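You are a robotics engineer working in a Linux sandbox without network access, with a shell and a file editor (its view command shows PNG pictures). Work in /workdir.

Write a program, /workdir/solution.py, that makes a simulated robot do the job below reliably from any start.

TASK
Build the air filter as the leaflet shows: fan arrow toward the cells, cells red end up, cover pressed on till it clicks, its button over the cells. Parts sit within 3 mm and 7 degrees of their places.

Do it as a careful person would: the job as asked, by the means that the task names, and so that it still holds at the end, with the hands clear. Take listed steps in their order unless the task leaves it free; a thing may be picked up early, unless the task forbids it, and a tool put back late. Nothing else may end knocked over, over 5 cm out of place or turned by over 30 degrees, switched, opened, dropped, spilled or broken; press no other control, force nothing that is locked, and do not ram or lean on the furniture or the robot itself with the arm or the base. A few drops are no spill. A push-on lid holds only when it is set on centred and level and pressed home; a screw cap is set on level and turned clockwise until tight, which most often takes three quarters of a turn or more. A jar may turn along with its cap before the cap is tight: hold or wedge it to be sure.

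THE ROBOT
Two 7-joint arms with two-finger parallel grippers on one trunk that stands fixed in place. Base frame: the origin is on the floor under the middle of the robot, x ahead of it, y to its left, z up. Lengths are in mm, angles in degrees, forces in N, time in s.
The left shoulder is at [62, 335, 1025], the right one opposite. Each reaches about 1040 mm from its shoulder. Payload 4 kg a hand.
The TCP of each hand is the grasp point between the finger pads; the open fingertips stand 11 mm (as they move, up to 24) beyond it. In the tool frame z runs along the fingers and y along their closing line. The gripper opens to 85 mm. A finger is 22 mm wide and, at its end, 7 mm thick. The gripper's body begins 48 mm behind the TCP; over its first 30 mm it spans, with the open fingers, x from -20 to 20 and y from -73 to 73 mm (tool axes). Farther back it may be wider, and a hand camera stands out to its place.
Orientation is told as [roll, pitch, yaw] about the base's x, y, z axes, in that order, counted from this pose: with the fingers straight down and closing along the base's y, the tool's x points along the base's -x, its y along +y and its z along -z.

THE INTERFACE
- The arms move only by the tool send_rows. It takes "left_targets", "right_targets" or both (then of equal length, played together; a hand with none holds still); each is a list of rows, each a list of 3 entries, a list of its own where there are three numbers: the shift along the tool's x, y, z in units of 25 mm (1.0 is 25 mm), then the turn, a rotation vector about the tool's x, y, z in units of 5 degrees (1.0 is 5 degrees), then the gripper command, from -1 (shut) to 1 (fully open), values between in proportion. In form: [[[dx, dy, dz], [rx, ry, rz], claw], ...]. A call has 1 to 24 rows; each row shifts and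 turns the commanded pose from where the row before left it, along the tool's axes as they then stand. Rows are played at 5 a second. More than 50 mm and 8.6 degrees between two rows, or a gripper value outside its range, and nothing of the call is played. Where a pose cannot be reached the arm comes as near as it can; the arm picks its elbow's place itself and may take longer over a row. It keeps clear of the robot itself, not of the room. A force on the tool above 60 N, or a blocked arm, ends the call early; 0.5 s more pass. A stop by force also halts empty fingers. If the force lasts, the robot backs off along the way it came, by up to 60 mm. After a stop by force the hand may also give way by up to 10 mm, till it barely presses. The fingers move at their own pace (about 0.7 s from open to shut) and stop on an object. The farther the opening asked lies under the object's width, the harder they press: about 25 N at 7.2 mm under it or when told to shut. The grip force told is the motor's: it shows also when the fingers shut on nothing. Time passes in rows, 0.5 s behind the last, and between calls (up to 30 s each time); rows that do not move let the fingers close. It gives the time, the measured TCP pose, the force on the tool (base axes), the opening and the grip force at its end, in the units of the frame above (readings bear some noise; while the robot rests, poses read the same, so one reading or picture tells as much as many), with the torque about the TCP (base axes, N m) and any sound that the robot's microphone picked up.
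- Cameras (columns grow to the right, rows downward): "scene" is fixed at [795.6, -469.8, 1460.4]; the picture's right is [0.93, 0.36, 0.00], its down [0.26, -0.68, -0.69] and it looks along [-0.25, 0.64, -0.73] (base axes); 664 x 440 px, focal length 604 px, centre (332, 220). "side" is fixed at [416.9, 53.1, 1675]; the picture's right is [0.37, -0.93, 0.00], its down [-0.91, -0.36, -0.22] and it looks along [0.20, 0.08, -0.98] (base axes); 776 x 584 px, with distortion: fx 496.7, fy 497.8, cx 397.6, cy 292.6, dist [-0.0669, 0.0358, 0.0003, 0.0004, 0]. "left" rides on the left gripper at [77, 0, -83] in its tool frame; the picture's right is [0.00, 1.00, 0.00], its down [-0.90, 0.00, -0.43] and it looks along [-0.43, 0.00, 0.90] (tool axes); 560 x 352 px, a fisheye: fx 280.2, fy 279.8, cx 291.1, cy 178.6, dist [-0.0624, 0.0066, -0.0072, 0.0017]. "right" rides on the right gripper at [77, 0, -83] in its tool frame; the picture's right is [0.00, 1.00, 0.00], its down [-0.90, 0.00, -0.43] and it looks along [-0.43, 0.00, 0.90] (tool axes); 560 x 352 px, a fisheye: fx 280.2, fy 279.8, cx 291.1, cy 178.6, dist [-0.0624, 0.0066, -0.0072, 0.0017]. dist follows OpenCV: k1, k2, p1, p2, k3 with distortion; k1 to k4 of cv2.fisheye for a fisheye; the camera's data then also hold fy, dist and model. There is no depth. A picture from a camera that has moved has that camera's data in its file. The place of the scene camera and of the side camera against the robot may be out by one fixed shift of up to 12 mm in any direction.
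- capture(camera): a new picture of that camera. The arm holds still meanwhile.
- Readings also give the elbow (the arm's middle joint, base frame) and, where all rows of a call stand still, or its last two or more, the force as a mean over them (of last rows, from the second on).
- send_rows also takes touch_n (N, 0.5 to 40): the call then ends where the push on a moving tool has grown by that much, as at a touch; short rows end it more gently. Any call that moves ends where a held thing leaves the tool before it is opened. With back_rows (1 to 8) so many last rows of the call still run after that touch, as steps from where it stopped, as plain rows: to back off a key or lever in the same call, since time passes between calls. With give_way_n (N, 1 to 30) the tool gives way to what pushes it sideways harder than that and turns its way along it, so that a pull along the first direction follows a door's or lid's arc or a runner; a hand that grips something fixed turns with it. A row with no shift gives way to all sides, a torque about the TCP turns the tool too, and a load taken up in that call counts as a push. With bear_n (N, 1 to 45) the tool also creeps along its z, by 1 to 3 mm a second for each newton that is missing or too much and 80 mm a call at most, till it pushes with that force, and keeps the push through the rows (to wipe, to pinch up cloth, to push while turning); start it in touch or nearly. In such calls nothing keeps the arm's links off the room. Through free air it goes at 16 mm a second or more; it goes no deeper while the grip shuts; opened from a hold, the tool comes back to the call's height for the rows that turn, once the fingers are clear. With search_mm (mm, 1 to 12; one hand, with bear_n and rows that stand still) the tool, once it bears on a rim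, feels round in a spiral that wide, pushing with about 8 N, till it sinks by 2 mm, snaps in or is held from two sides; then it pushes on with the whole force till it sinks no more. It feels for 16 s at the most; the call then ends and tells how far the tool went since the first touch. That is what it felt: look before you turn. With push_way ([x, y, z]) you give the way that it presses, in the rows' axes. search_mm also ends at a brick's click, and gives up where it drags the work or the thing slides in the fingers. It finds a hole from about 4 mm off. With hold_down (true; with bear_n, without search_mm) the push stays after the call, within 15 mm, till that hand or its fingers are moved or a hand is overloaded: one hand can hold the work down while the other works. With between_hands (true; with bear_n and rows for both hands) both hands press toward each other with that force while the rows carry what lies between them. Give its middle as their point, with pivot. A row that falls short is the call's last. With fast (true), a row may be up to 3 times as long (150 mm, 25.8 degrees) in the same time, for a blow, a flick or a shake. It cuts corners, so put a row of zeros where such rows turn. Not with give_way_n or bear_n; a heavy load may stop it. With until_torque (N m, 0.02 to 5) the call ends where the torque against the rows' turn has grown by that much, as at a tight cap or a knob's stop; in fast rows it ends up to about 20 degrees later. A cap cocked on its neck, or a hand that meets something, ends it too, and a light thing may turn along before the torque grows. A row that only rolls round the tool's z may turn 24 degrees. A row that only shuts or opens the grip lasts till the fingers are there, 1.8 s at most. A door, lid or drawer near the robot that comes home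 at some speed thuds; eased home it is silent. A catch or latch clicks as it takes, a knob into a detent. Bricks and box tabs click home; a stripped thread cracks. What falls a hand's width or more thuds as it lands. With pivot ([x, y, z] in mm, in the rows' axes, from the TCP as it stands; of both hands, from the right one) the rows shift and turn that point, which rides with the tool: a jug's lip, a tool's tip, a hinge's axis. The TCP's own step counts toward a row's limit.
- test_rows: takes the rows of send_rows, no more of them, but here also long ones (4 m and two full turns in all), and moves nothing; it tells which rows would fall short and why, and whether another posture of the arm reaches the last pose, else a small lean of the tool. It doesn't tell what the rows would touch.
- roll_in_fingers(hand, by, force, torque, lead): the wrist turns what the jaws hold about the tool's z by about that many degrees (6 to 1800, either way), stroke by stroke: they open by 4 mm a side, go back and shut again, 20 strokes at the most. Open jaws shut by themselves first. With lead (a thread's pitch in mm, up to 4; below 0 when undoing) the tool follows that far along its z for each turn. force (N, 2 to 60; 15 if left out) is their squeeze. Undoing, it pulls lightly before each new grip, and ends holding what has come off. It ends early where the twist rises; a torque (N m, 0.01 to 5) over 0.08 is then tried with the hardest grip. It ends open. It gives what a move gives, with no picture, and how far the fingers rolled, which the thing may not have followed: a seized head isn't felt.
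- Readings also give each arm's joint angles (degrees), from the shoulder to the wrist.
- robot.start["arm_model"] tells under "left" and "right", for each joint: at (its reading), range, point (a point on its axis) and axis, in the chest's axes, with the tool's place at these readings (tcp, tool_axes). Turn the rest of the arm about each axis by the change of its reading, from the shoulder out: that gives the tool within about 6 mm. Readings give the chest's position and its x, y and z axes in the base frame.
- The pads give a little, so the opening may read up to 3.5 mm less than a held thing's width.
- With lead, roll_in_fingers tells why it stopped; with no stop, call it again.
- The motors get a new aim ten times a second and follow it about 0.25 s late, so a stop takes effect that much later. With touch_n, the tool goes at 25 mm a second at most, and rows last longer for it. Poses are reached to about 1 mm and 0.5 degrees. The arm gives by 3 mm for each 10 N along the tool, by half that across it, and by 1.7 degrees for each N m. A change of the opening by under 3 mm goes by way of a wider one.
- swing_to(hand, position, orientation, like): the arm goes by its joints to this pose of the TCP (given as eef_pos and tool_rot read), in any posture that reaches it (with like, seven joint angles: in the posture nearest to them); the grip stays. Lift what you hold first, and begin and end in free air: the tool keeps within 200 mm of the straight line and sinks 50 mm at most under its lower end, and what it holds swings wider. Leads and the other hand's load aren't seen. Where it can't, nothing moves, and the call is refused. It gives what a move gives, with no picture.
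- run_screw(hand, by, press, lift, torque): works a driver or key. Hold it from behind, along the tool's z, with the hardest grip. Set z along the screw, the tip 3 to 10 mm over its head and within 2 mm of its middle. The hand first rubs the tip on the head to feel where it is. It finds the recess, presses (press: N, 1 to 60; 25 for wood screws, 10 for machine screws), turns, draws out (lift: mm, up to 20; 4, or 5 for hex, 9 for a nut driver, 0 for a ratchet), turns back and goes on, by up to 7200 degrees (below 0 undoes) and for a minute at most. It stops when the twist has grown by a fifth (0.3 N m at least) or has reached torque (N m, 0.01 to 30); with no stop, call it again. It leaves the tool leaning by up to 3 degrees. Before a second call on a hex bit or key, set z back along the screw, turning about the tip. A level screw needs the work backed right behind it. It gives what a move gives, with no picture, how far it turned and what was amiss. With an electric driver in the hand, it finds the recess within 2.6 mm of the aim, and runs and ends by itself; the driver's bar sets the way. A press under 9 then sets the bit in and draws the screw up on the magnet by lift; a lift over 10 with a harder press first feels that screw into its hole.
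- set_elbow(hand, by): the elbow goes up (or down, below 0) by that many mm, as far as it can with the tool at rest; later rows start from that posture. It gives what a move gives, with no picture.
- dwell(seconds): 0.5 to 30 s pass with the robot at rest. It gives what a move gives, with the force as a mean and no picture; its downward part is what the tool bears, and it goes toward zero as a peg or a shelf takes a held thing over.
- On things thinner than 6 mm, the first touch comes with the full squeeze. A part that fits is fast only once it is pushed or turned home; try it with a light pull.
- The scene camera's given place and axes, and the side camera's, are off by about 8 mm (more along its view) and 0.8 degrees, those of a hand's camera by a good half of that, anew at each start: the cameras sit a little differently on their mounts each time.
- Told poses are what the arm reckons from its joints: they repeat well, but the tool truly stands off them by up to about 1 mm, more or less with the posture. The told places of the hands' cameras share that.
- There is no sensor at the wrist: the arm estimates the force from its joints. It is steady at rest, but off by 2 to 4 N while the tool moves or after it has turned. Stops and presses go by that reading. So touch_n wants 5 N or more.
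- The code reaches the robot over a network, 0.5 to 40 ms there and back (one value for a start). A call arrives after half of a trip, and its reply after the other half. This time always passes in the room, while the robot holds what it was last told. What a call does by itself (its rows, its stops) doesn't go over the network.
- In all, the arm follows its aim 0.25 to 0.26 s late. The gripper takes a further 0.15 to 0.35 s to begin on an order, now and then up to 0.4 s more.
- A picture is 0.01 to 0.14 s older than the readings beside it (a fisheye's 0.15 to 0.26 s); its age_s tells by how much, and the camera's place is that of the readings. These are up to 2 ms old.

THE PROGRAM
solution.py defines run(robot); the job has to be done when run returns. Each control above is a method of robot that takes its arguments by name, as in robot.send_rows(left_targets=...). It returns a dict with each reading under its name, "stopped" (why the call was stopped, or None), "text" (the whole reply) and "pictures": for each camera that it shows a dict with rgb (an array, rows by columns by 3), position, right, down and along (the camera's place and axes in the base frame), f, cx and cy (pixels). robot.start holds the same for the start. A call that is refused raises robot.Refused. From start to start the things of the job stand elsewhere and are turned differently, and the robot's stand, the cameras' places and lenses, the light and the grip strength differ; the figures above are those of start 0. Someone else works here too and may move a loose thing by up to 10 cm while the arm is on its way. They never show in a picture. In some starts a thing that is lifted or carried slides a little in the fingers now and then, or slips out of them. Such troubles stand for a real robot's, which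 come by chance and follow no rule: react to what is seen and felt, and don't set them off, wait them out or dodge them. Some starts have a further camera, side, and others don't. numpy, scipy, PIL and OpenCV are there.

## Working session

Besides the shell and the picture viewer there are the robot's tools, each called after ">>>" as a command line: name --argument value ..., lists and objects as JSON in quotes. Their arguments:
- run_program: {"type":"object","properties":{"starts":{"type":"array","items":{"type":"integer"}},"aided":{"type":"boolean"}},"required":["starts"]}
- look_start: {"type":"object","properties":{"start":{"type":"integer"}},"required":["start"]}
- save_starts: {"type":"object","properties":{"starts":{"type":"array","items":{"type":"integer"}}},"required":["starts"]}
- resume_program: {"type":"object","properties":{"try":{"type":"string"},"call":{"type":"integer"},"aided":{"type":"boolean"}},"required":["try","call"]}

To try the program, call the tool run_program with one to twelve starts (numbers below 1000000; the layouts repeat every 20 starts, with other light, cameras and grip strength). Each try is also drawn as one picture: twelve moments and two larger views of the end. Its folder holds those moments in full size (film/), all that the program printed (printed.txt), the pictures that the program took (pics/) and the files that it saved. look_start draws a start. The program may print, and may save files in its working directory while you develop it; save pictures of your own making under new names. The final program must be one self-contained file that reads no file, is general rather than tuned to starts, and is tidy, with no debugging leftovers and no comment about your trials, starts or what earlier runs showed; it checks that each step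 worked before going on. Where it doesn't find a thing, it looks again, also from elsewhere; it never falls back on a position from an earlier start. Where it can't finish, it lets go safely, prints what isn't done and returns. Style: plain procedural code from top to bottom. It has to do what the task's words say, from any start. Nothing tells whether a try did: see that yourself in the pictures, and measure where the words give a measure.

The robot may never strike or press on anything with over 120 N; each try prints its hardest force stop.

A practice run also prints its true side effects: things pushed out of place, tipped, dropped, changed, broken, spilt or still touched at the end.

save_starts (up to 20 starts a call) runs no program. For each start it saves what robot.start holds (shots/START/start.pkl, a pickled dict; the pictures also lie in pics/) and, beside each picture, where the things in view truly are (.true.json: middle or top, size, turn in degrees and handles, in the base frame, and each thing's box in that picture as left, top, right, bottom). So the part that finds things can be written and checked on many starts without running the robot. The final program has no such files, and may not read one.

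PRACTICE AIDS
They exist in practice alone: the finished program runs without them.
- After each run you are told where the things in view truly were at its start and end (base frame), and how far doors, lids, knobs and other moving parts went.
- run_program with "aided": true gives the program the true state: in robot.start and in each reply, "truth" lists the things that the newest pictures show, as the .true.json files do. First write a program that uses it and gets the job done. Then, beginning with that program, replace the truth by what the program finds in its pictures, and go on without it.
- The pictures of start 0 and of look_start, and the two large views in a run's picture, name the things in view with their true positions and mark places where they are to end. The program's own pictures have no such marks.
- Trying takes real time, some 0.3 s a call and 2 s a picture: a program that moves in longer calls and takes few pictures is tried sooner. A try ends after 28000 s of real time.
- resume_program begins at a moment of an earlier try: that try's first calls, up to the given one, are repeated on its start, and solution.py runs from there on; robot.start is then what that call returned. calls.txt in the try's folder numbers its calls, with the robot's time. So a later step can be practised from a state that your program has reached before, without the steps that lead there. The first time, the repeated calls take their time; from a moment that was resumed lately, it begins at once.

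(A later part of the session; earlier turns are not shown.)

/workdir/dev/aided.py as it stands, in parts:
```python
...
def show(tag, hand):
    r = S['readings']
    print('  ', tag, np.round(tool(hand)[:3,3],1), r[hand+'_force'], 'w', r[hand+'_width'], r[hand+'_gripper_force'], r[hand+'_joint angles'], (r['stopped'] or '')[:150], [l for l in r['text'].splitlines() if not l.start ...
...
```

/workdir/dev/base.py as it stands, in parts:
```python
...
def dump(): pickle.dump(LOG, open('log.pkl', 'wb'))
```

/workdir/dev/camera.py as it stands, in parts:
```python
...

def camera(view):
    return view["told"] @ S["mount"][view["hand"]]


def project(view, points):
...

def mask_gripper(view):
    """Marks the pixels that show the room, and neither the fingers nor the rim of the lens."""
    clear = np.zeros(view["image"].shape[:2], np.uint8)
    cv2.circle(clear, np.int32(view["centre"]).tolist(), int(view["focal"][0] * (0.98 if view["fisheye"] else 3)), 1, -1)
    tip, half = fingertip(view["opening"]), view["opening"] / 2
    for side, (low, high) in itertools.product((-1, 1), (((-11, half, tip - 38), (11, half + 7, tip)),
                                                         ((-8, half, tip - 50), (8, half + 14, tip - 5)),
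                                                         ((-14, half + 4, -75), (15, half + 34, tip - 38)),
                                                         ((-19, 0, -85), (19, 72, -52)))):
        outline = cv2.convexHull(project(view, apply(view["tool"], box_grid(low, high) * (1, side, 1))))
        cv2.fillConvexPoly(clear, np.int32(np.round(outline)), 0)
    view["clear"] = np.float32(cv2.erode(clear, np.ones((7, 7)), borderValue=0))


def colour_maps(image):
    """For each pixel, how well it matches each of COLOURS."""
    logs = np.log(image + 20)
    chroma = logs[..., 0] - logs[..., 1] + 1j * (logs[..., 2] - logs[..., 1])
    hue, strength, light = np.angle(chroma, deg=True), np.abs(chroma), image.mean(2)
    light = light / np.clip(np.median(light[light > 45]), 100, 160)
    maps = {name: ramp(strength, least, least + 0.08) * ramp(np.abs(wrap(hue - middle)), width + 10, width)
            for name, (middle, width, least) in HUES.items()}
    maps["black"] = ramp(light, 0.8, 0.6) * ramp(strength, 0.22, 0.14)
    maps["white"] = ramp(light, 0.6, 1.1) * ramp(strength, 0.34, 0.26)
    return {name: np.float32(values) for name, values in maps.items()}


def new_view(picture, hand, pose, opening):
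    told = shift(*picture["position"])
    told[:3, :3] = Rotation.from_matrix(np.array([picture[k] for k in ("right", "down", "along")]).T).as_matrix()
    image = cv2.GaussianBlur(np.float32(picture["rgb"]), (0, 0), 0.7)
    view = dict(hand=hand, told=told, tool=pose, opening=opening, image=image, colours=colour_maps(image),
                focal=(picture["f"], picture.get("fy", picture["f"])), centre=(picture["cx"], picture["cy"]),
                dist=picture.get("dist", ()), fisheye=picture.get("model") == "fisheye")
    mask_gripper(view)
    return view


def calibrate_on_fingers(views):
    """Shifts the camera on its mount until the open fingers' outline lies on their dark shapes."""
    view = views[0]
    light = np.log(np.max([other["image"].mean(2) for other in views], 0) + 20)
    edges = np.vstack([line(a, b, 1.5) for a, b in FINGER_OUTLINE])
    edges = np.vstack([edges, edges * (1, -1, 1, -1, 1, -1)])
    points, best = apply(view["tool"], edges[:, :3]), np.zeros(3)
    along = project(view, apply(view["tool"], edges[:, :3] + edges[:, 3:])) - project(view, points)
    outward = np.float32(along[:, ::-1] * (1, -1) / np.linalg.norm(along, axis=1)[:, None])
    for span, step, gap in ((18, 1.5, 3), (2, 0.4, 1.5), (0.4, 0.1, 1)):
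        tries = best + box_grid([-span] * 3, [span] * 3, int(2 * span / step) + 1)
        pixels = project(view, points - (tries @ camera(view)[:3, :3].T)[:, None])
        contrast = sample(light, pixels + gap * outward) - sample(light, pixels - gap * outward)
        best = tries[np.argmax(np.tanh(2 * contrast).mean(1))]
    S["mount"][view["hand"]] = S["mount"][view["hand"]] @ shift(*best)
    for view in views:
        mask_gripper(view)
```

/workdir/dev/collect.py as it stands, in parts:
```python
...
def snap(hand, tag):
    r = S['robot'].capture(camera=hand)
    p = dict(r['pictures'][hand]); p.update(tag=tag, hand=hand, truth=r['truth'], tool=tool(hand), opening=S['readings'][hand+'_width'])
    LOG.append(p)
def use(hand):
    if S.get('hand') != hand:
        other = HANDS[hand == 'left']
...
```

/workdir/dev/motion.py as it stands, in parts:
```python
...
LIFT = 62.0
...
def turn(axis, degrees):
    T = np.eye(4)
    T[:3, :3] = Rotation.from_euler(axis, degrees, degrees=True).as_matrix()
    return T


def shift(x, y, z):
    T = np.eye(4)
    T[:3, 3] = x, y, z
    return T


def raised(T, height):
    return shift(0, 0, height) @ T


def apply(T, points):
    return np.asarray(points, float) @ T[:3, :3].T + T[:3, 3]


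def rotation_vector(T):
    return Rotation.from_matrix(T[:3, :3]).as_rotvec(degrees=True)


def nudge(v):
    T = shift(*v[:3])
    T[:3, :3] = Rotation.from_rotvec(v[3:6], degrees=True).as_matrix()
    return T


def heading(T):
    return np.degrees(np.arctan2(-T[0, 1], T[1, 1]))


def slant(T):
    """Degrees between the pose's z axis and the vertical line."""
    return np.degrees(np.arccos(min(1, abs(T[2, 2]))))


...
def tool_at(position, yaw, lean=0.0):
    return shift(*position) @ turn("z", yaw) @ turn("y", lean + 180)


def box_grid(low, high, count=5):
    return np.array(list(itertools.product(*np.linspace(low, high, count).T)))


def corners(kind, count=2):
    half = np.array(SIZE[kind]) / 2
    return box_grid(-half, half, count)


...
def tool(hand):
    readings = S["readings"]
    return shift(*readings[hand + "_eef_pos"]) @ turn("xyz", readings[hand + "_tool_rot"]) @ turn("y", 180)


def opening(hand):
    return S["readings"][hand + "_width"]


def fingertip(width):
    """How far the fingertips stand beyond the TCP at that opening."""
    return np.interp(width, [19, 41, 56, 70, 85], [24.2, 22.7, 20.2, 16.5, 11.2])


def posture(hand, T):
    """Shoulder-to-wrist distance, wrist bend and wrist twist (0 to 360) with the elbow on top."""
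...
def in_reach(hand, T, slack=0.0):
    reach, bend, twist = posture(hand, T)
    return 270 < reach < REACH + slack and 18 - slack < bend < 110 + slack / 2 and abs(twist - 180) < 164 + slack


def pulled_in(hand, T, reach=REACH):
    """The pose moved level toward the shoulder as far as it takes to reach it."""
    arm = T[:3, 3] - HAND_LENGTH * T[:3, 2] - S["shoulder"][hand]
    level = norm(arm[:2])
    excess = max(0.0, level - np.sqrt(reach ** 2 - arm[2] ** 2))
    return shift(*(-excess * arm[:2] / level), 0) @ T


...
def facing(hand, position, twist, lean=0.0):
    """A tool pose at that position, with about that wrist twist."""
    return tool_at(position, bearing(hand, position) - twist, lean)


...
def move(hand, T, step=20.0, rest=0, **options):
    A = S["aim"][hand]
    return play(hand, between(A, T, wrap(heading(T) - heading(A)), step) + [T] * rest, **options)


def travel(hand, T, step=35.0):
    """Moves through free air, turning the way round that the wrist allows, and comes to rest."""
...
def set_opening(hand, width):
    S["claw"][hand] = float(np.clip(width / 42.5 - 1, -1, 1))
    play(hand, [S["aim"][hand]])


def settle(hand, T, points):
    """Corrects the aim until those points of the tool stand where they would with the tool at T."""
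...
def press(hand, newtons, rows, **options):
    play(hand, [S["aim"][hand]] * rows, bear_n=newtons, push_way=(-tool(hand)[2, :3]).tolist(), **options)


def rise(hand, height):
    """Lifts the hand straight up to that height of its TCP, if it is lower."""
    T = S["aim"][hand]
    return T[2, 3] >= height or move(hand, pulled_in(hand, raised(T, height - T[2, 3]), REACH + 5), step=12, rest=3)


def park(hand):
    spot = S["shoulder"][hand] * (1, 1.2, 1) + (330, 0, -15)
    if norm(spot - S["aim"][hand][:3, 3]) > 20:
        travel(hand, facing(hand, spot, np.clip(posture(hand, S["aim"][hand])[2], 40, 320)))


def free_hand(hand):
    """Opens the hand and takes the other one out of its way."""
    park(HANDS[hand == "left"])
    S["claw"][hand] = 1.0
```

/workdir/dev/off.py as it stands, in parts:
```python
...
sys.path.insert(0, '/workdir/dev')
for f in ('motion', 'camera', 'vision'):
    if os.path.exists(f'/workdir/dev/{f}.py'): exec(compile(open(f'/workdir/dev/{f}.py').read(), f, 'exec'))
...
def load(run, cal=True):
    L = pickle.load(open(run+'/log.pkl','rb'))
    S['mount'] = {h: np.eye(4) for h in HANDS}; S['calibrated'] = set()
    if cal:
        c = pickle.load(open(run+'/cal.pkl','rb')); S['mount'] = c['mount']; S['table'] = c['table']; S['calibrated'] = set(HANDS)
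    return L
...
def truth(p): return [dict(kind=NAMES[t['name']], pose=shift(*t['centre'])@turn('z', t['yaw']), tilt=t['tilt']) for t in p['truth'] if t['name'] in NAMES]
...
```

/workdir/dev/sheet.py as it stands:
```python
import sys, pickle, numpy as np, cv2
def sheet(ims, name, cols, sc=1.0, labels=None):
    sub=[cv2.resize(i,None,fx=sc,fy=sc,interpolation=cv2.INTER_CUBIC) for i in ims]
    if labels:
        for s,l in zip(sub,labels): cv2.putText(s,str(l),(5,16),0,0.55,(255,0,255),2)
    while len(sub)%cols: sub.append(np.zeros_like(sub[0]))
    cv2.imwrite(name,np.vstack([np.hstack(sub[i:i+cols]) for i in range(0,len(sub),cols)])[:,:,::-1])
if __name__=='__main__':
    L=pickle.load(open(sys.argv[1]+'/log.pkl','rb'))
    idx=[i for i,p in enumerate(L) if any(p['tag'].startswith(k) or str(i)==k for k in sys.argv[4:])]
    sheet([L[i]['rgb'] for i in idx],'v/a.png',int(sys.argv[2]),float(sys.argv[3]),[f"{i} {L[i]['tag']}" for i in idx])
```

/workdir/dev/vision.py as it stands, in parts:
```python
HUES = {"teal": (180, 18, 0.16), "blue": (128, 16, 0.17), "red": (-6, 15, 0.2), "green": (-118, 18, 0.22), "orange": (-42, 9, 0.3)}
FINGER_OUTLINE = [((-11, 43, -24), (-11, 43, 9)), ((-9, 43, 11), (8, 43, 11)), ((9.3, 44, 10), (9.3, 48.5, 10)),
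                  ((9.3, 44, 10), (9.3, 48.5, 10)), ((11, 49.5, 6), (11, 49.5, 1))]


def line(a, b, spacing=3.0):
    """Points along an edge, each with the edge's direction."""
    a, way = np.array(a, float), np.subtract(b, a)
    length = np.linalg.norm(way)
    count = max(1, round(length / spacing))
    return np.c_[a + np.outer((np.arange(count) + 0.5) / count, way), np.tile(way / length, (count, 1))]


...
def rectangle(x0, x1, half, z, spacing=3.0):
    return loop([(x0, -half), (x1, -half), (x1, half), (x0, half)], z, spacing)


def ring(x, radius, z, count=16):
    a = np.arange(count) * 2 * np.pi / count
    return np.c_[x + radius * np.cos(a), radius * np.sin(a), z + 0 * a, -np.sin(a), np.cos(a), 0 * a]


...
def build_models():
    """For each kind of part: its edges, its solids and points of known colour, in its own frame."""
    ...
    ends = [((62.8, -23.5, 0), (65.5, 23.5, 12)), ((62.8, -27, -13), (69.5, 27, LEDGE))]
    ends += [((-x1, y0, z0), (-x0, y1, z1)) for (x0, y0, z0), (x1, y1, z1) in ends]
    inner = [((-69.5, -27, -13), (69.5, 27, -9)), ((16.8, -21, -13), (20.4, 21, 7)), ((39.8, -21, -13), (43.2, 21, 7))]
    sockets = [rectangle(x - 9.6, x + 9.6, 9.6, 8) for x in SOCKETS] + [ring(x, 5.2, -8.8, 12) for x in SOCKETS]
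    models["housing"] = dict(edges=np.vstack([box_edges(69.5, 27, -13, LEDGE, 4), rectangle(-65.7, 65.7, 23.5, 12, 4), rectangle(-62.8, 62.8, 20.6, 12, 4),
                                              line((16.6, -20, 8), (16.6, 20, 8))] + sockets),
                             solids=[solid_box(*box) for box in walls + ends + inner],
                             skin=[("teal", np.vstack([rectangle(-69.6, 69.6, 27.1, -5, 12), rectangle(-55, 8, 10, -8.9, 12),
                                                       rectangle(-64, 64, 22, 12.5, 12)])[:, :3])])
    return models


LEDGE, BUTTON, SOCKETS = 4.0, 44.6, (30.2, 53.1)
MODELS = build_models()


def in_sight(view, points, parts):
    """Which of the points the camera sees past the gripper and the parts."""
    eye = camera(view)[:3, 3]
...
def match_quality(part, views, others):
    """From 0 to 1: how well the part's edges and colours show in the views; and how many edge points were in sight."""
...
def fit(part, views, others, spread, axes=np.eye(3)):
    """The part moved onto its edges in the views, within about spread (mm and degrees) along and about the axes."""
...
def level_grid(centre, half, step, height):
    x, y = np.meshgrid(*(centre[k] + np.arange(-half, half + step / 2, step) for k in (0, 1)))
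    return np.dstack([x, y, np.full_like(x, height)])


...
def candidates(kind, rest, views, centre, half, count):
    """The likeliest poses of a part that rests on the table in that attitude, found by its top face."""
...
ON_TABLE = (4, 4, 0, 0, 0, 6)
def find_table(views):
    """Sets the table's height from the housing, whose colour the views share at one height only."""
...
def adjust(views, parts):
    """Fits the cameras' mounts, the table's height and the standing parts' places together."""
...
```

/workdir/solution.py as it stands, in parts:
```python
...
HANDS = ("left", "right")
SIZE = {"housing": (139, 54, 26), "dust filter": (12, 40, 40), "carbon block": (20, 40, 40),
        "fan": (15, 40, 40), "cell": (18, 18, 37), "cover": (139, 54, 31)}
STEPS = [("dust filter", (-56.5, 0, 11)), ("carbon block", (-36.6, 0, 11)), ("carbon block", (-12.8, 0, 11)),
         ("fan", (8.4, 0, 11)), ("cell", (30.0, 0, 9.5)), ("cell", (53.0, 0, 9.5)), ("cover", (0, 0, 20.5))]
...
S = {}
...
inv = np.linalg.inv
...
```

```bash
cd /workdir && python - <<'E'
v=open('dev/vision_old.py').read()
head=v[:v.index('def line(')]
body=v[v.index('def line('):]
head='''

# ---------------------------------------------------------------- models of the parts

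'''
body=body.replace('''                                                       rectangle(-64, 64, 22, 12.5, 12)])[:, :3])])
    return models
''','''                                                       rectangle(-64, 64, 22, 12.5, 12)])[:, :3]),
                                   ("yellow", np.vstack([ring(x, 2, -8.8, 4) for x in SOCKETS])[:, :3])])
    return models


def rebuild_housing():
    """Makes the housing's model show it with the parts that are in it."""
    model = build_models()["housing"]
    for kind, slot in S["placed"]:
        model["edges"] = np.vstack([model["edges"], MODELS[kind]["edges"] + np.r_[slot, 0, 0, 0]])
        model["solids"] += [np.c_[solid[:, :3], solid[:, 3] + solid[:, :3] @ slot] for solid in MODELS[kind]["solids"]]
        model["skin"] += [(colour, points + slot) for colour, points in MODELS[kind]["skin"]]
    MODELS["housing"] = model


def clearance(points, parts):
    """Least distance from the points to the parts."""
    return min([(apply(inv(part["pose"]), points) @ solid[:, :3].T - solid[:, 3]).max(1).min()
                for part in parts for solid in MODELS[part["kind"]]["solids"]], default=np.inf)
''')
body=body.replace("MODELS = build_models()\n","MODELS = build_models()\n\n\n# ---------------------------------------------------------------- fitting models to pictures\n").replace("pictures\n\n\ndef","pictures\n\ndef")
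body=body.replace("np.linalg.norm","norm")
open('dev/vision.py','w').write(head+body)
c=open('dev/camera.py').read()
c=c.replace("np.linalg.norm","norm")
c=c.replace("def camera(view):",'''HUES = {"teal": (180, 18, 0.16), "blue": (128, 16, 0.17), "red": (-6, 15, 0.2), "green": (-118, 18, 0.22),
        "orange": (-42, 9, 0.3), "yellow": (-78, 12, 0.4)}  # middle, half width, least strength
FINGER_OUTLINE = [((-11, 43, -24), (-11, 43, 9)), ((-9, 43, 11), (8, 43, 11)), ((9.3, 44, 10), (9.3, 48.5, 10)),
                  ((9.3, 44, 10), (9.3, 48.5, 10)), ((11, 49.5, 6), (11, 49.5, 1))]


def camera(view):''',1)
c=c.replace('''def mask_gripper(view):''','''def blank(view, clear, points):
    cv2.fillConvexPoly(clear, np.int32(np.round(cv2.convexHull(project(view, points)))), 0)


def mask_gripper(view):''')
c=c.replace('''        outline = cv2.convexHull(project(view, apply(view["tool"], box_grid(low, high) * (1, side, 1))))
        cv2.fillConvexPoly(clear, np.int32(np.round(outline)), 0)
''','''        blank(view, clear, apply(view["tool"], box_grid(low, high) * (1, side, 1)))
''')
c=c.replace('''def colour_maps(image):
    """For each pixel, how well it matches each of COLOURS."""''','''def without(view, part):
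    """The view with a held part blanked out."""
    clear = view["clear"].copy()
    blank(view, clear, apply(part["pose"], 1.06 * corners(part["kind"], 5)))
    return dict(view, clear=clear)


def colour_maps(image):
    """For each pixel, how well it matches each colour of the parts."""''')
c=c.replace('''def calibrate_on_fingers''','''def look(hand):
    return new_view(S["robot"].capture(camera=hand)["pictures"][hand], hand, tool(hand), opening(hand))


def calibrate_on_fingers''')
c=c.replace("def new_view(picture, hand, pose, opening):","def new_view(picture, hand, pose, width):").replace("opening=opening,","opening=width,")
open('dev/camera.py','w').write(c)
E
cat > dev/search.py <<'E'


# ---------------------------------------------------------------- finding the parts

LEAST = {"housing": 0.22, "cover": 0.22, "carbon block": 0.36, "fan": 0.23, "cell": 0.2, "dust filter": 0.3}
SURVEY = [(480, 170, 955, 30), (620, 180, 970, 100), (680, 100, 945, 180), (600, 0, 970, 255), (470, 40, 945, 325)]
CLOSE_UPS = [(320, -20, 95), (250, 0, 85), (180, 20, 85), (110, 0, 85), (40, 0, 105)]  # twist, lean, height
FALLEN = {"housing": [], "cover": [], "dust filter": [turn("y", 90)], "carbon block": [turn("y", 90)],
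          "fan": [turn("y", 90), turn("y", -90), turn("x", 90)], "cell": [turn("y", 90)]}


def others(part):
    return [other for other in S["parts"] if other is not part]


def spun(pose, degrees):
    return shift(*pose[:3, 3]) @ turn("z", degrees) @ shift(*-pose[:3, 3]) @ pose


def best_fit(part, views, around):
    """The part fitted where it rests, turned whichever way round matches best."""
    kind, upright = part["kind"], slant(part["pose"]) < 45
    if kind == "cell" and upright:
        return fit(part, views, around, (4, 4, 0, 0, 0, 0))
    spins = [0] if kind in ("dust filter", "carbon block") else [0, 180]
    if kind == "fan" and abs(part["pose"][2, 0]) > 0.7:
        spins = [0, 90, 180, 270]
    fits = [fit(dict(part, pose=spun(part["pose"], spin)), views, around, ON_TABLE) for spin in spins]
    return max(fits, key=lambda found: found["quality"])


def confirm(part, views):
    """Refits the part where it is thought to be; False if the views don't show it there."""
    found = best_fit(part, views, [other for other in others(part) if other is not S["held"]])
    if found["quality"] >= LEAST[part["kind"]]:
        part.update(found)
    return found["quality"] >= LEAST[part["kind"]]


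def detect(kind, views, around, centre, half, rests):
    """Parts of that kind that the views show apart from the known ones, the best match first."""
    guesses = [guess for rest in rests for guess in candidates(kind, rest, views, centre, half, 6 if kind == "dust filter" else 4)]
    fits = [best_fit(guess, views, around) for guess in guesses if clearance(guess["pose"][None, :3, 3], around) > 3]
    return sorted((found for found in fits if found["quality"] >= LEAST[kind]), key=lambda found: -found["quality"])


def sweep(hand, offset=0):
    """Pictures of the whole work area from one hand."""
    side, views = 1 if hand == "left" else -1, []
    free_hand(hand)
    for x, y, z, twist in SURVEY:
        pose = facing(hand, (x - offset, 20 + side * (y - offset), z), 180 + side * (twist - 180))
        travel(hand, pulled_in(hand, pose, 705))
        views.append(look(hand))
    return views


def take_stock():
    """Finds the table and the parts, and how the cameras sit on the hands. False if there is no housing."""
    views = []
    for offset in (0, 60):
        for hand in HANDS:
            views += sweep(hand, offset)
            calibrate_on_fingers([view for view in views if view["hand"] == hand])
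        found = find_table(views) and detect("housing", views, [], WORK_AREA, 400, [np.eye(4)])
        if found:
            break
    else:
        return False
    S["housing"] = found[0]
    S["parts"] = [found[0]]
    for kind in ("cover", "carbon block", "fan", "cell", "dust filter"):
        wanted = sum(step[0] == kind for step in STEPS)
        for part in detect(kind, views, S["parts"], WORK_AREA, 400, [np.eye(4)]):
            if wanted and clearance(part["pose"][None, :3, 3], S["parts"]) > 3:
                S["parts"].append(part)
                wanted -= 1
        if kind in ("cover", "cell"):
            adjust(views, S["parts"])
    places = np.float32([part["pose"][:2, 3] for part in S["parts"]])
    S["bench"] = cv2.convexHull(places)
    for hand in HANDS[::-1]:
        free_hand(hand)
        for twist, lean, height in CLOSE_UPS:
            spot = pulled_in(hand, tool_at((*places.mean(0), S["table"] + height), 0), 620)[:3, 3]
            travel(hand, facing(hand, spot, twist if hand == "left" else 360 - twist, lean) @ shift(25, 0, 0))
            views.append(look(hand))
    adjust(views, S["parts"])
    for part in S["parts"]:
        confirm(part, views)
    return True


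def relocate(part, hand):
    """Looks for a part that isn't where it was: close by first, then all over. False if it isn't found."""
    kind, centre, views = part["kind"], part["pose"][:3, 3], []
    around = [other for other in others(part) if other is not S["held"]]
    for height, twists in ((130, (180, 60, 300)), (200, (120, 240))):
        for twist in twists:
            pose = facing(hand, (*centre[:2], S["table"] + height), twist) @ shift(-20, 0, 0)
            travel(hand, pulled_in(hand, pose, 705))
            views.append(look_past_load(hand))
        found = detect(kind, views, around, centre, height + 20, [np.eye(4)] + FALLEN[kind])
        if found:
            part.update(found[0])
            return True
    return not S["held"] and search_everywhere(part)


def search_everywhere(part):
    views = sweep("left", 30) + sweep("right", 30)
    found = detect(part["kind"], views, others(part), WORK_AREA, 400, [np.eye(4)] + FALLEN[part["kind"]])
    if found:
        part.update(found[0])
    return bool(found)


def look_past_load(hand):
    """A picture; a held part is checked in it for having slid, and then blanked out."""
    view, part = look(hand), S["held"]
    if not part:
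        return view
    part["pose"] = view["tool"] @ part["in hand"]
    before = match_quality(part, [view], [])[0]
    slid = fit(part, [view], [], (4, 0, 9, 0, 6, 0), view["tool"][:3, :3])
    if slid["quality"] > 1.2 * before + 0.02:
        part.update(slid, **{"in hand": inv(view["tool"]) @ slid["pose"]})
    return without(view, part)


WORK_AREA = (600, 20)
E
cat > dev/plan.py <<'E'


# ---------------------------------------------------------------- choosing how to grip and where to put down

CUBE = [nudge(np.r_[0, 0, 0, spin.as_rotvec(degrees=True)]) for spin in Rotation.create_group("O")]
WRIST_POINTS = np.vstack([[(50 * np.cos(a), 50 * np.sin(a), z) for a in np.arange(12) * np.pi / 6 for z in (-85, -130, -200)],
                          box_grid((-24, -77, -80), (24, 77, -45), 4),
                          apply(shift(77, 0, -83) @ turn("y", -25), box_grid((-26, -26, -42), (32, 26, 8), 4))])


def gripper_points(width):
    tip, half = fingertip(width), width / 2
    points = [(x, side * (half + out), tip - back) for side in (-1, 1) for x in (-11, -4, 4, 11)
              for back in range(0, 40, 6) for out in (0, 7 + back / 5)]
    points += [(x, side * (half + out), tip - 44) for side in (-1, 1) for x in (-18, 18) for out in (8, 26)]
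    return np.vstack([points, WRIST_POINTS])


def strain(hand, T):
    """How near the arm comes to its limits at T and above it; infinite beyond them."""
    if not (in_reach(hand, T) and in_reach(hand, raised(T, LIFT))):
        return np.inf
    reach, _, twist = posture(hand, T)
    across = -T[1, 3] if hand == "left" else T[1, 3]
    return max(0, abs(twist - 180) - 130) / 5 + max(0, reach - 690) / 8 + max(0, across - 100) / 30 + slant(T) ** 2 / 40 + slant(T) / 4


def crowding(T, width, around):
    """How near the gripper comes to the parts at T; infinite if it would touch them or the table."""
    points = apply(T, gripper_points(width))
    room = clearance(points, [part for part in around if norm(part["pose"][:2, 3] - T[:2, 3]) < 260])
    return 20 / room if room > 1.2 and points[:, 2].min() > S["table"] + 1.5 else np.inf


def uprightness(kind, pose):
    return abs(pose[2, 2]) if kind in ("dust filter", "carbon block") else pose[2, 2]


def grasps(part, around):
    """The ways to grip the part from above, cheapest first. A way's frame has the fingers closing along its y."""
    kind, pose, ways = part["kind"], part["pose"], []
    upright = uprightness(kind, pose) > 0.7
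    upmost = max((pose @ cube)[2, 2] for cube in CUBE) - 1e-6
    for spin, cube in itertools.product(range(0, 90, 18) if kind == "cell" and slant(pose) < 45 else [0], CUBE):
        size = np.abs(cube[:3, :3].T) @ SIZE[kind]
        if (pose @ cube)[2, 2] < upmost or size[1] > 60:
            continue
        frame = turn("z", spin) @ cube
        depth = {"cell": 12.5, "cover": 20}.get(kind, 14.5) if upright else min(size[2] - 2.5, 20)
        for lean, along in itertools.product(range(-36, 37, 6) if upright else range(-60, 61, 10), (0, -3, 3, -6, 6)):
            height = size[2] / 2 - depth + 11 * abs(np.sin(np.radians(lean)))
            grip = frame @ tool_at((along, 0, height), 0, lean) @ shift(0, 0, -fingertip(size[1]))
            costs = {hand: strain(hand, pose @ grip) + abs(along) for hand in HANDS}
            if min(costs.values()) < np.inf:
                crowded = 2 * crowding(pose @ grip, size[1] + 14, around)
                ways += [dict(hand=hand, frame=frame, grip=grip, size=size, cost=cost + crowded) for hand, cost in costs.items()]
    return sorted((way for way in ways if way["cost"] < np.inf), key=lambda way: way["cost"])


def seat_cost(kind, way, T):
    """The cost of working at the housing with the tool at T."""
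    cost = strain(way["hand"], T)
    if cost < np.inf and kind != "cover":
        cost += max(crowding(T, way["size"][1] + wider, [S["housing"]]) for wider in (0, 8))
    return cost


def plan_insertion(kind, slot, ways):
    """The cheapest of the ways that goes straight into the slot, with the part's seat in the housing's frame."""
    best = None
    for way, flip in itertools.product(ways, (0, 180)):
        if best and way["cost"] > best["cost"]:
            break
        seat = shift(*slot) @ turn("z", flip) @ inv(way["frame"])
        lengthwise = {"cell": 1, "fan": seat[0, 0], "cover": seat[0, 0]}.get(kind, abs(seat[0, 0]))
        if min(lengthwise, uprightness(kind, seat)) > 0.9:
            cost = way["cost"] + seat_cost(kind, way, S["housing"]["pose"] @ seat @ way["grip"])
            if cost < (best["cost"] if best else np.inf):
                best = dict(way, seat=seat, cost=cost)
    return best


def free_spots(kind, around):
    """Roomy places among those that the parts came from, as near to both shoulders as can be."""
    grid = level_grid(S["bench"].mean((0, 1)), 240, 30, S["table"] + 10).reshape(-1, 3)
    spots = [(max(norm(spot - S["shoulder"][hand]) for hand in HANDS), clearance(spot[None], around) - norm(SIZE[kind][:2]) / 2, spot)
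             for spot in grid if cv2.pointPolygonTest(S["bench"], spot[:2].tolist(), True) > -10]
    spots.sort(key=lambda spot: max(spot[0], 680) / 3 - min(spot[1], 60))
    return [spot for _, room, spot in spots if room > 15][:6]


def plan_set_downs(kind, ways, around):
    """Ways to put the part on the table, tipped by each way's tip, cheapest first."""
    plans = []
    for (rank, spot), yaw in itertools.product(enumerate(free_spots(kind, around)), range(0, 360, 30)):
        options = []
        for way in ways:
            height = way["size"][0 if way["tip"] else 2]
            goal = shift(*spot[:2], S["table"] + height / 2) @ turn("z", yaw) @ turn("y", way["tip"]) @ inv(way["frame"])
            cost = strain(way["hand"], goal @ way["grip"])
            if cost < np.inf:
                cost += way["cost"] + rank + crowding(goal @ way["grip"], way["size"][1] + 14, around)
                options.append(dict(way, goal=goal, cost=cost))
        plans += sorted(options, key=lambda plan: plan["cost"])[:1]
    return sorted((plan for plan in plans if plan["cost"] < np.inf), key=lambda plan: plan["cost"])


def plan_move(part, slot, around, relay=True):
    """The next move for the part: into its slot, or upright again, or to a place from which one of these works."""
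    kind, ways = part["kind"], grasps(part, around)
    plan = plan_insertion(kind, slot, ways)
    if plan:
        return plan
    tipping = [dict(way, tip=tip) for way in ways for tip in (-90, 90)
               if uprightness(kind, turn("y", tip) @ inv(way["frame"])) > uprightness(kind, inv(way["frame"])) + 0.5
               and 29 < slant(way["grip"].T @ way["frame"] * (np.arange(4) < 3)) and (turn("y", tip) @ inv(way["frame"]) @ way["grip"])[2, 2] < -0.49]
    plans = plan_set_downs(kind, tipping[:24], around) if tipping else []
    if plans or not relay:
        return plans[0] if plans else None
    plans = plan_set_downs(kind, [dict(way, tip=0) for way in ways[:8]], around)
    return next((plan for plan in plans[:30] if plan_move(dict(part, pose=plan["goal"]), slot, around, False)), None)
E
python - <<'E'
p=open('/workdir/dev/plan.py').read()
p=p.replace('''and 29 < slant(way["grip"].T @ way["frame"] * (np.arange(4) < 3)) and (turn''','and (turn')
open('/workdir/dev/plan.py','w').write(p)
o=open('/workdir/dev/off.py').read()
o=o.replace("('motion', 'camera', 'vision')","('motion', 'camera', 'vision', 'search', 'plan', 'task')")
open('/workdir/dev/off.py','w').write(o)
E
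cat > dev/t11.py <<'E'
exec(open('dev/off.py').read())
import json
for n in range(int(sys.argv[1]),20,2):
    T={}
    for f in glob.glob(f'shots/{n}/pics/*.true.json'):
        j=json.load(open(f)); j=j if isinstance(j,list) else j.get('things',j)
        for t in j: T[(t['name'],tuple(t.get('centre',[0])))]=t
    S['shoulder']={'left':np.array([60,335,1025.]),'right':np.array([60,-335,1025.])}; S['table']=730; S['placed']=[]; rebuild_housing()
    S['parts']=truth(dict(truth=list(T.values()))); S['housing']=[p for p in S['parts'] if p['kind']=='housing'][0]
    S['bench']=cv2.convexHull(np.float32([p['pose'][:2,3] for p in S['parts']]))
    leaf=[t for t in T.values() if 'leaf' in t['name']]
    def leafroom(Tt,w):
        if not leaf: return 999
        P=apply(inv(shift(*leaf[0]['centre'])@turn('z',leaf[0]['yaw'])),apply(Tt,gripper_points(w)))
        d=(-97+(P[:,2]+133)*0.55-P[:,1])*0.875; ok=(abs(P[:,0])<215)&(P[:,2]<140)
        return d[ok].min() if ok.any() else 999
    out=[]; t0=time.time(); lr=999
    for kind,slot in STEPS:
        for k in range(4):
            c=[(plan_move(p,slot,others(p)),p) for p in S['parts'] if p['kind']==kind]
            c=[x for x in c if x[0]]
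            if not c: out.append(kind[:4]+(' NONE' if any(p['kind']==kind for p in S['parts']) else ' -')); break
            pl,p=min(c,key=lambda x:x[0]['cost']+1000*('goal' in x[0]))
            B=(pl['goal'] if 'goal' in pl else S['housing']['pose']@pl['seat'])@pl['grip']
            lr=min(lr,leafroom(p['pose']@pl['grip'],50),leafroom(B,50))
            out.append(f"{kind[:4]}{'*RELAY' if 'goal' in pl else ''} {pl['hand'][0]}{slant(B):.0f}:{pl['cost']:.0f}")
            if 'goal' in pl: p['pose']=pl['goal']
            else: S['parts']=others(p); break
        S['placed'].append((kind,slot)); rebuild_housing()
    print(n,' | '.join(out),'leaf %.0f'%lr,'%.0fs'%(time.time()-t0))
E
(python dev/t11.py 0 > v/o1.txt 2>&1 &  python dev/t11.py 1 > v/o2.txt 2>&1; wait); cat v/o1.txt v/o2.txt | sort -n
```

```text
0 dust r0:5 | carb r0:8 | carb l0:9 | fan l0:9 | cell l0:7 | cell r6:13 | cove l24:45 leaf 21 3s
1 dust l0:5 | carb l0:7 | carb l0:9 | fan r12:30 | cell l0:7 | cell r6:17 | cove l0:1 leaf 88 4s
2 dust r0:5 | carb r0:10 | carb l0:11 | fan r0:11 | cell r0:7 | cell l0:7 | cove r0:2 leaf 47 5s
3 dust l0:5 | carb l0:8 | carb l0:9 | fan l0:11 | cell l0:7 | cell l12:24 | cove l0:0 leaf 999 3s
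4 dust l0:5 | carb l0:8 | carb l0:8 | fan l0:10 | cell r6:14 | cell r6:12 | cove l0:1 leaf 999 3s
5 dust r0:8 | carb l0:7 | carb l0:9 | fan r0:10 | cell r0:7 | cell l0:8 | cove l0:1 leaf 74 6s
6 dust r6:10 | carb r0:12 | carb l0:10 | fan r0:11 | cell r0:7 | cell l0:7 | cove r0:1 leaf 49 5s
7 dust l0:5 | carb r0:8 | carb l0:12 | fan l0:10 | cell r0:7 | cell r0:7 | cove r6:8 leaf 78 4s
8 dust r0:6 | carb l0:7 | carb l0:10 | fan l0:12 | cell l0:9 | cell l6:14 | cove l0:1 leaf 73 4s
9 dust l0:11 | carb r0:7 | carb l0:8 | fan r0:12 | cell r0:7 | cell l0:7 | cove l0:1 leaf 51 5s
10 dust r0:9 | carb r0:7 | carb r0:11 | fan r0:16 | cell l0:8 | cell r12:19 | cove l0:1 leaf 84 3s
11 dust l0:6 | carb l0:7 | carb*RELAY r12:15 | carb l0:8 | fan l0:12 | cell l0:8 | cell l18:34 | cove l0:4 leaf 108 4s
12 dust l0:5 | carb r0:7 | carb l0:12 | fan l0:11 | cell l0:7 | cell r12:19 | cove l0:0 leaf 999 3s
13 dust r12:20 | carb r6:18 | carb*RELAY l0:2 | carb r6:14 | fan r0:15 | cell r6:12 | cell r24:49 | cove*RELAY l0:1 | cove r6:5 leaf 999 4s
14 dust l0:9 | carb l0:11 | carb l0:11 | fan l24:52 | cell l0:7 | cell r6:11 | cove l0:0 leaf 73 4s
15 dust l6:13 | carb l0:7 | carb l0:8 | fan*RELAY r6:9 | fan l0:9 | cell l0:9 | cell l24:50 | cove*RELAY l30:62 | cove l0:0 leaf 999 3s
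16 dust r6:13 | carb r0:9 | carb l12:22 | fan r0:13 | cell r0:8 | cell r0:8 | cove r0:2 leaf 74 3s
17 dust r0:6 | carb r0:7 | carb l0:8 | fan r0:12 | cell r0:7 | cell l12:22 | cove l0:1 leaf 999 3s
18 dust l0:5 | carb l0:7 | carb r0:8 | fan r0:13 | cell l0:7 | cell r0:7 | cove l0:1 leaf 69 4s
19 dust l0:6 | carb l0:8 | carb l0:10 | fan r0:11 | cell r0:7 | cell l0:7 | cove l0:3 leaf 37 3s
```

```bash
cd /workdir && cat > dev/task.py <<'E'


# ---------------------------------------------------------------- picking and placing

def holding(hand):
    """Whether the fingers still stand apart by the held part's width."""
    return -6 < opening(hand) - S["held"]["width"] < 3


def let_go(hand):
    """Opens a little and draws the hand up."""
    set_opening(hand, S["held"]["width"] + 8)
    S["held"] = None
    rise(hand, tool(hand)[2, 3] + LIFT)


def pick(part, plan):
    """Looks at the part from above, grips it and lifts it. False if it isn't as planned or isn't held."""
    hand, grip, width = plan["hand"], plan["grip"], plan["size"][1]
    free_hand(hand)
    planned = part["pose"] @ grip
    travel(hand, raised(planned, LIFT))
    if not confirm(part, [look(hand)]):
        part["astray"] = True
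        return False
    T = part["pose"] @ grip
    if norm(T[:3, 3] - planned[:3, 3]) > 8 or norm(rotation_vector(inv(T) @ planned)) > 10:
        return False
    S["claw"][hand] = (width + 14) / 42.5 - 1
    move(hand, raised(T, LIFT), rest=3)
    move(hand, T, step=5, touch_n=8)
    if tool(hand)[2, 3] - T[2, 3] > 3:
        rise(hand, T[2, 3] + LIFT)
        part["astray"] = True
        return False
    settle(hand, T, [(0, 0, 20)])
    set_opening(hand, width - 9)
    play(hand, [S["aim"][hand]] * 2)
    S["held"] = part
    part["width"] = width
    if holding(hand):
        view, gripped = look(hand), tool(hand) @ inv(grip)
        gripped[2, 3] = part["pose"][2, 3]
        part.update(fit(dict(part, pose=gripped), [view], others(part), (2, 1, 0, 0, 0, 0), turn("z", heading(T))[:3, :3]))
        part["in hand"] = inv(view["tool"]) @ part["pose"]
        rise(hand, T[2, 3] + LIFT)
    return still_held(hand)


def still_held(hand):
    """If the fingers have lost their part, notes where, opens them and returns False."""
    part = S["held"]
    if holding(hand):
        return True
    part.update(pose=tool(hand) @ part.get("in hand", shift(0, 0, 30)), astray=True)
    set_opening(hand, part["width"] + 14)
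    S["held"] = None
    rise(hand, S["table"] + 110)
    return False


def carry(hand, pose):
    """Carries the held part to that pose, or as near as the arm reaches. False if it is lost on the way."""
    travel(hand, pulled_in(hand, pose @ inv(S["held"]["in hand"])), step=20)
    return still_held(hand)


def lower(hand, pose, depth):
    """Lowers the held part until it touches, by depth at the most. Returns how high it then is above the pose."""
    move(hand, raised(S["aim"][hand], -depth), step=2, touch_n=7)
    return height_above(hand, pose)


def height_above(hand, pose):
    return (tool(hand) @ S["held"]["in hand"])[2, 3] - pose[2, 3]


def set_down(hand, goal):
    """Stands the held part on the table."""
    part = S["held"]
    if not carry(hand, raised(goal, LIFT)):
        return
    look_past_load(hand)
    if move(hand, raised(goal, 12) @ inv(part["in hand"]), step=5, touch_n=8):
        lower(hand, goal, 20)
    if still_held(hand):
        part["pose"] = tool(hand) @ part["in hand"]
        part["astray"] = abs(height_above(hand, goal)) > 4
        part["pose"] = shift(*part["pose"][:2, 3] - goal[:2, 3], 0) @ goal
        let_go(hand)


def insert(plan):
    """Sets the held part into its seat in the housing. True if it went down all the way and was let go there."""
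    hand, seat, part, housing = plan["hand"], plan["seat"], S["held"], S["housing"]
    kind = part["kind"]
    rim = 18 - seat[2, 3] + SIZE[kind][2] / 2
    underside = corners(kind)[apply(seat, corners(kind))[:, 2] < seat[2, 3]]
    for _ in range(3):
        side = np.sign(apply(inv(housing["pose"]), S["shoulder"][hand])[1])
        if not carry(hand, housing["pose"] @ shift(0, side * (40 + SIZE[kind][1]), LIFT) @ seat):
            return False
        found = confirm(housing, [look_past_load(hand)]) or relocate(housing, hand)
        if not still_held(hand):
            return False
        goal = housing["pose"] @ seat
        if not found or seat_cost(kind, plan, raised(goal, 1) @ inv(part["in hand"])) == np.inf:
            break
        if not carry(hand, raised(goal, LIFT)):
            return False
        if move(hand, raised(goal, rim) @ inv(part["in hand"]), step=5, rest=3, touch_n=7):
            fitted = fit(housing, [look_past_load(hand)], [], (1.4, 1.4, 0, 0, 0, 1))
            if fitted["seen"] > 80 and fitted["quality"] > LEAST["housing"]:
                housing.update(fitted)
            goal = housing["pose"] @ seat
            settle(hand, raised(goal, rim) @ inv(part["in hand"]), apply(part["in hand"], underside))
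            S["heard"] = ""
            if lower(hand, goal, rim + 4) > 3 and holding(hand):
                press(hand, 8, 2, search_mm=4)
            if not still_held(hand):
                return False
            if height_above(hand, goal) > 3:
                look_past_load(hand)
            if height_above(hand, goal) <= 3:
                if kind == "cover":
                    press(hand, 25, 8)
                part["pose"] = goal
                let_go(hand)
                return True
        rise(hand, tool(hand)[2, 3] + LIFT - height_above(hand, goal))
        if not still_held(hand):
            return False
    put_aside(plan)
    return False


def put_aside(plan):
    """Gets rid of the held part at a free place, the right way up."""
    part = S["held"]
    plans = plan_set_downs(part["kind"], [dict(plan, tip=0)], others(part))
    set_down(plan["hand"], plans[0]["goal"] if plans else part["came from"])


def sits_in(kind, slot, views):
    """Whether the views show such a part in that slot."""
    housing = S["housing"]
    place = housing["pose"] @ shift(*slot)
    found = fit(dict(kind=kind, pose=place), views, [housing], (1.4, 1.4, 1, 0, 0, 0 if kind == "cell" else 1))
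    return found["quality"] >= LEAST[kind] and norm(found["pose"][:3, 3] - place[:3, 3]) < 2.5


def install(kind, slot):
    """Does one step of the leaflet. False if it can't be done."""
    hand = HANDS[0]
    for _ in range(10):
        loose = [part for part in S["parts"] if part["kind"] == kind]
        if not loose:
            part = dict(kind=kind)
            if not search_everywhere(part):
                return False
            S["parts"].append(part)
            continue
        part = next((part for part in loose if part.get("astray")), None)
        if part:
            hand = min(HANDS, key=lambda hand: norm(part["pose"][:3, 3] - S["shoulder"][hand]))
            free_hand(hand)
            part["astray"] = False
            if not relocate(part, hand):
                S["parts"] = others(part)
            continue
        plans = [(plan, part) for part in loose for plan in [plan_move(part, slot, others(part))] if plan]
        if not plans:
            return False
        plan, part = min(plans, key=lambda pair: ("goal" in pair[0], pair[0]["cost"]))
        hand, part["came from"] = plan["hand"], part["pose"]
        if not pick(part, plan):
            continue
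        if "goal" in plan:
            set_down(hand, plan["goal"])
        elif insert(plan):
            view = look(hand)
            if kind == "cover" or confirm(S["housing"], [without(view, part)]) and sits_in(kind, slot, [view]):
                S["parts"] = others(part)
                S["placed"].append((kind, slot))
                rebuild_housing()
                return True
            part["astray"] = True
    return False


def start_up(robot):
    chest, axes = np.array(robot.start["chest position"]), np.array(robot.start["chest axes"])
    S.update(robot=robot, readings=dict(robot.start), heard="", held=None, parts=[], placed=[], table=0.0)
    S["shoulder"] = {hand: chest + np.array(robot.start["arm_model"][hand]["point"][1]) @ axes for hand in HANDS}
    S["aim"] = {hand: tool(hand) for hand in HANDS}
    S["claw"] = {hand: 1.0 for hand in HANDS}
    S["mount"] = {hand: np.eye(4) for hand in HANDS}
    rebuild_housing()


def run(robot):
    start_up(robot)
    if take_stock():
        for kind, slot in STEPS:
            if not install(kind, slot):
                break
    for hand in HANDS:
        park(hand)
    missing = [kind for kind, _ in STEPS[len(S["placed"]):]]
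    print("Not fitted: " + ", ".join(missing) if missing else "The air filter is built.")
E
cat > dev/debug.py <<'E'


# ================= DEV ONLY
import pickle, time, copy
LOG, NOTES = [], []
NAMES = {'filter housing':'housing','dust filter':'dust filter','carbon block':'carbon block','filter fan':'fan','battery cell':'cell','filter cover':'cover'}
def say(*a, loud=False):
    s = '%.0f ' % S['readings'].get('t', 0) + ' '.join(str(np.round(x, 2)) if isinstance(x, (float, np.ndarray)) else str(x) for x in a)
    NOTES.append(s)
    if loud: print(s[:200])
def look(hand):
    r = S['robot'].capture(camera=hand); import inspect
    p = dict(r['pictures'][hand]); fr = inspect.stack()
    p.update(tag=fr[1].function + '<' + fr[2].function, hand=hand, truth=r.get('truth', []), tool=tool(hand), opening=opening(hand), t=S['readings'].get('t'),
             state=copy.deepcopy({k: S.get(k) for k in ('mount', 'table', 'parts', 'placed', 'held', 'housing', 'bench', 'shoulder')}))
    LOG.append(p); say('PIC', len(LOG) - 1, p['tag'])
    return new_view(p, hand, tool(hand), opening(hand))
def terr(part):
    c = [t for p in LOG[-1:] for t in p['truth'] if NAMES.get(t['name']) == part['kind']]
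    if not c or 'pose' not in part: return ''
    t = min(c, key=lambda t: norm(np.array(t['centre']) - part['pose'][:3, 3]))
    return 'err %s tilt %s' % (np.round(part['pose'][:3, 3] - t['centre'], 1), t['tilt'])
def wrapf(name, show):
    f = globals()[name]
    def g(*a, **k):
        r = f(*a, **k); show(r, *a, **k); return r
    globals()[name] = g
wrapf('confirm', lambda r, part, views: say('confirm', part['kind'], r, float(part.get('quality', 0)), part.get('seen'), terr(part), loud=not r))
wrapf('relocate', lambda r, part, hand: say('RELOCATE', part['kind'], r, float(part.get('quality', 0)), part['pose'][:3, 3], part['pose'][2, :3], terr(part), loud=True))
wrapf('search_everywhere', lambda r, part: say('SEARCH', part['kind'], r, loud=True))
wrapf('plan_move', lambda r, part, slot, around, relay=True: relay and say('plan', part['kind'], r and (r['hand'], 'goal' in r and ('tip', r['tip']), round(r['cost']), round(slant(part['pose'] @ r['grip']))), loud=not r or 'goal' in r))
wrapf('pick', lambda r, part, plan: say('pick', part['kind'], r, opening(plan['hand']), S['readings'][plan['hand'] + '_gripper_force'], loud=not r))
wrapf('lower', lambda r, hand, pose, depth: say('lower', S['held']['kind'], float(r), S['readings'][hand + '_force'], S['heard'], loud=r > 3))
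wrapf('press', lambda r, hand, n, rows, **k: say('press', n, S['heard'], [l for l in S['readings']['text'].splitlines() if not l.startswith(('left_', 'right_', 'chest', 't:'))], 'z %.1f' % tool(hand)[2, 3]))
wrapf('settle', lambda r, hand, T, pts: say('settle', float(norm((apply(T, pts) - apply(tool(hand), pts))[:, :2], axis=1).max())))
wrapf('still_held', lambda r, hand: r or say('LOST', opening(hand), tool(hand)[:3, 3], loud=True))
wrapf('insert', lambda r, plan: say('insert', r, S['heard'], loud=not r))
wrapf('sits_in', lambda r, kind, slot, views: say('sits', kind, r, loud=not r))
wrapf('take_stock', lambda r: say('stock', r, float(S['table']), [(p['kind'][:3], round(float(p['quality']), 2)) for p in S['parts']], loud=len(S['parts']) < 8))
_play = play
def play(hand, poses, **o):
    r = _play(hand, poses, **o); R = S['readings']
    if not r and 'bear_n' not in o:
        odd = 'touch_n' not in o or 'left the tool' in (R['stopped'] or '')
        say('stop', (R['stopped'] or R['text'][-150:])[:110], tool(hand)[:3, 3], loud=odd)
    return r
_lpl = look_past_load
def look_past_load(hand):
    h = S['held'] and S['held']['in hand'].copy(); v = _lpl(hand)
    if S['held'] and not np.allclose(h, S['held']['in hand']):
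        d = S['held']['in hand']; say('SLID', S['held']['kind'], d[:3, 3] - h[:3, 3], float(rotation_vector(d @ inv(h))[1]), terr(S['held']), loud=True)
    return v
_run = run
def run(robot):
    try: _run(robot)
    finally:
        pickle.dump(LOG, open('log.pkl', 'wb')); open('notes.txt', 'w').write('\n'.join(NOTES))
E
cat > dev/build.sh <<'E'
cd /workdir; cat dev/motion.py dev/camera.py dev/vision.py dev/search.py dev/plan.py dev/task.py "$@" > solution.py; python -c "import ast;ast.parse(open('solution.py').read())"; wc -l solution.py
E
sh dev/build.sh dev/debug.py
```

```text
1131 solution.py
```

>>> run_program --starts '[0]' --aided true

```text
start 0: the program ran to its end; ended at 420 s after 216 calls; force stops 0; side effects: none; picture: runs/008_start0/film.png
truly, at the start (base frame, mm): filter housing middle [629.0, -50.0, 743.0], turned 87.0 degrees; dust filter middle [495.0, 34.0, 750.0], turned -68.0 degrees; carbon block middle [471.0, 149.0, 750.0], turned 122.0 degrees; carbon block middle [740.0, 211.0, 750.0], turned 177.0 degrees; filter fan middle [670.0, 233.0, 750.0], turned 97.0 degrees; battery cell middle [609.0, 80.0, 748.0], turned 91.0 degrees; battery cell middle [750.0, -74.0, 748.0], turned -125.0 degrees; filter cover middle [781.0, 93.0, 745.0], turned -133.0 degrees; air filter leaflet middle [854.0, 303.0, 863.0], turned -45.0 degrees; yellow cloth middle [846.0, -246.0, 747.0], its own corners [[797.0, -245.0, 731.0], [872.0, -301.0, 731.0], [927.0, -258.0, 731.0], [819.0, -123.0, 731.0]], 27% lying open
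truly, at the end (base frame, mm): filter housing middle [624.0, -49.0, 743.0], turned 87.0 degrees; dust filter middle [621.0, -105.0, 754.0], turned 87.0 degrees; carbon block middle [622.0, -85.0, 754.0], turned -93.0 degrees; carbon block middle [623.0, -62.0, 754.0], turned 87.0 degrees; filter fan middle [624.0, -40.0, 754.0], turned 87.0 degrees; battery cell middle [626.0, -19.0, 752.0], turned 95.0 degrees; battery cell middle [626.0, 4.0, 752.0], turned -64.0 degrees; filter cover middle [624.0, -49.0, 764.0], turned 87.0 degrees
137 SLID dust filter [0.09 0.   1.02] -0.11 err [ 0.9  0.5 -1.9] tilt 0
181 SLID carbon block [ 2.6  -0.   -1.34] -3.5 err [-0.  -2.   0.9] tilt 1
186 SLID carbon block [ 0.56  0.   -4.79] 1.55 err [-0.1 -1.8  6. ] tilt 3
195 lower carbon block 6.2 [0.3, 0.9, 2.4] 
212 SLID carbon block [-2.71 -0.    5.91] -2.21 err [-0.2 -0.  -0.6] tilt 0
241 SLID carbon block [-2.46  0.    1.57] -0.72 err [ 0.9  1.6 -1.7] tilt 0
245 SLID carbon block [-4.46 -0.    3.3 ] -3.47 err [ 0.8  5.2 -5.5] tilt 1
254 lower carbon block 12.05 [-0.3, 0.6, 2.4] 
318 SLID cell [-2.17 -0.    2.41] 0.4 err [ 0.2 -1.3 -3.2] tilt 0
322 SLID cell [ 1.8   0.   -1.74] -0.25 err [ 0.5  0.4 -1. ] tilt 1
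356 SLID cell [-1.9   0.    2.35] 0.67 err [ 1.  -2.6 -2.8] tilt 0
360 SLID cell [-0.23  0.    1.43] 0.43 err [ 0.6 -3.  -4.7] tilt 1
395 SLID cover [-1.06  0.   -1.04] -0.55 err [ 0.6  0.1 -0. ] tilt 0
401 SLID cover [ 0.54  0.   -0.56] -2.71 err [1.  0.2 0.8] tilt 0
The air filter is built.
```

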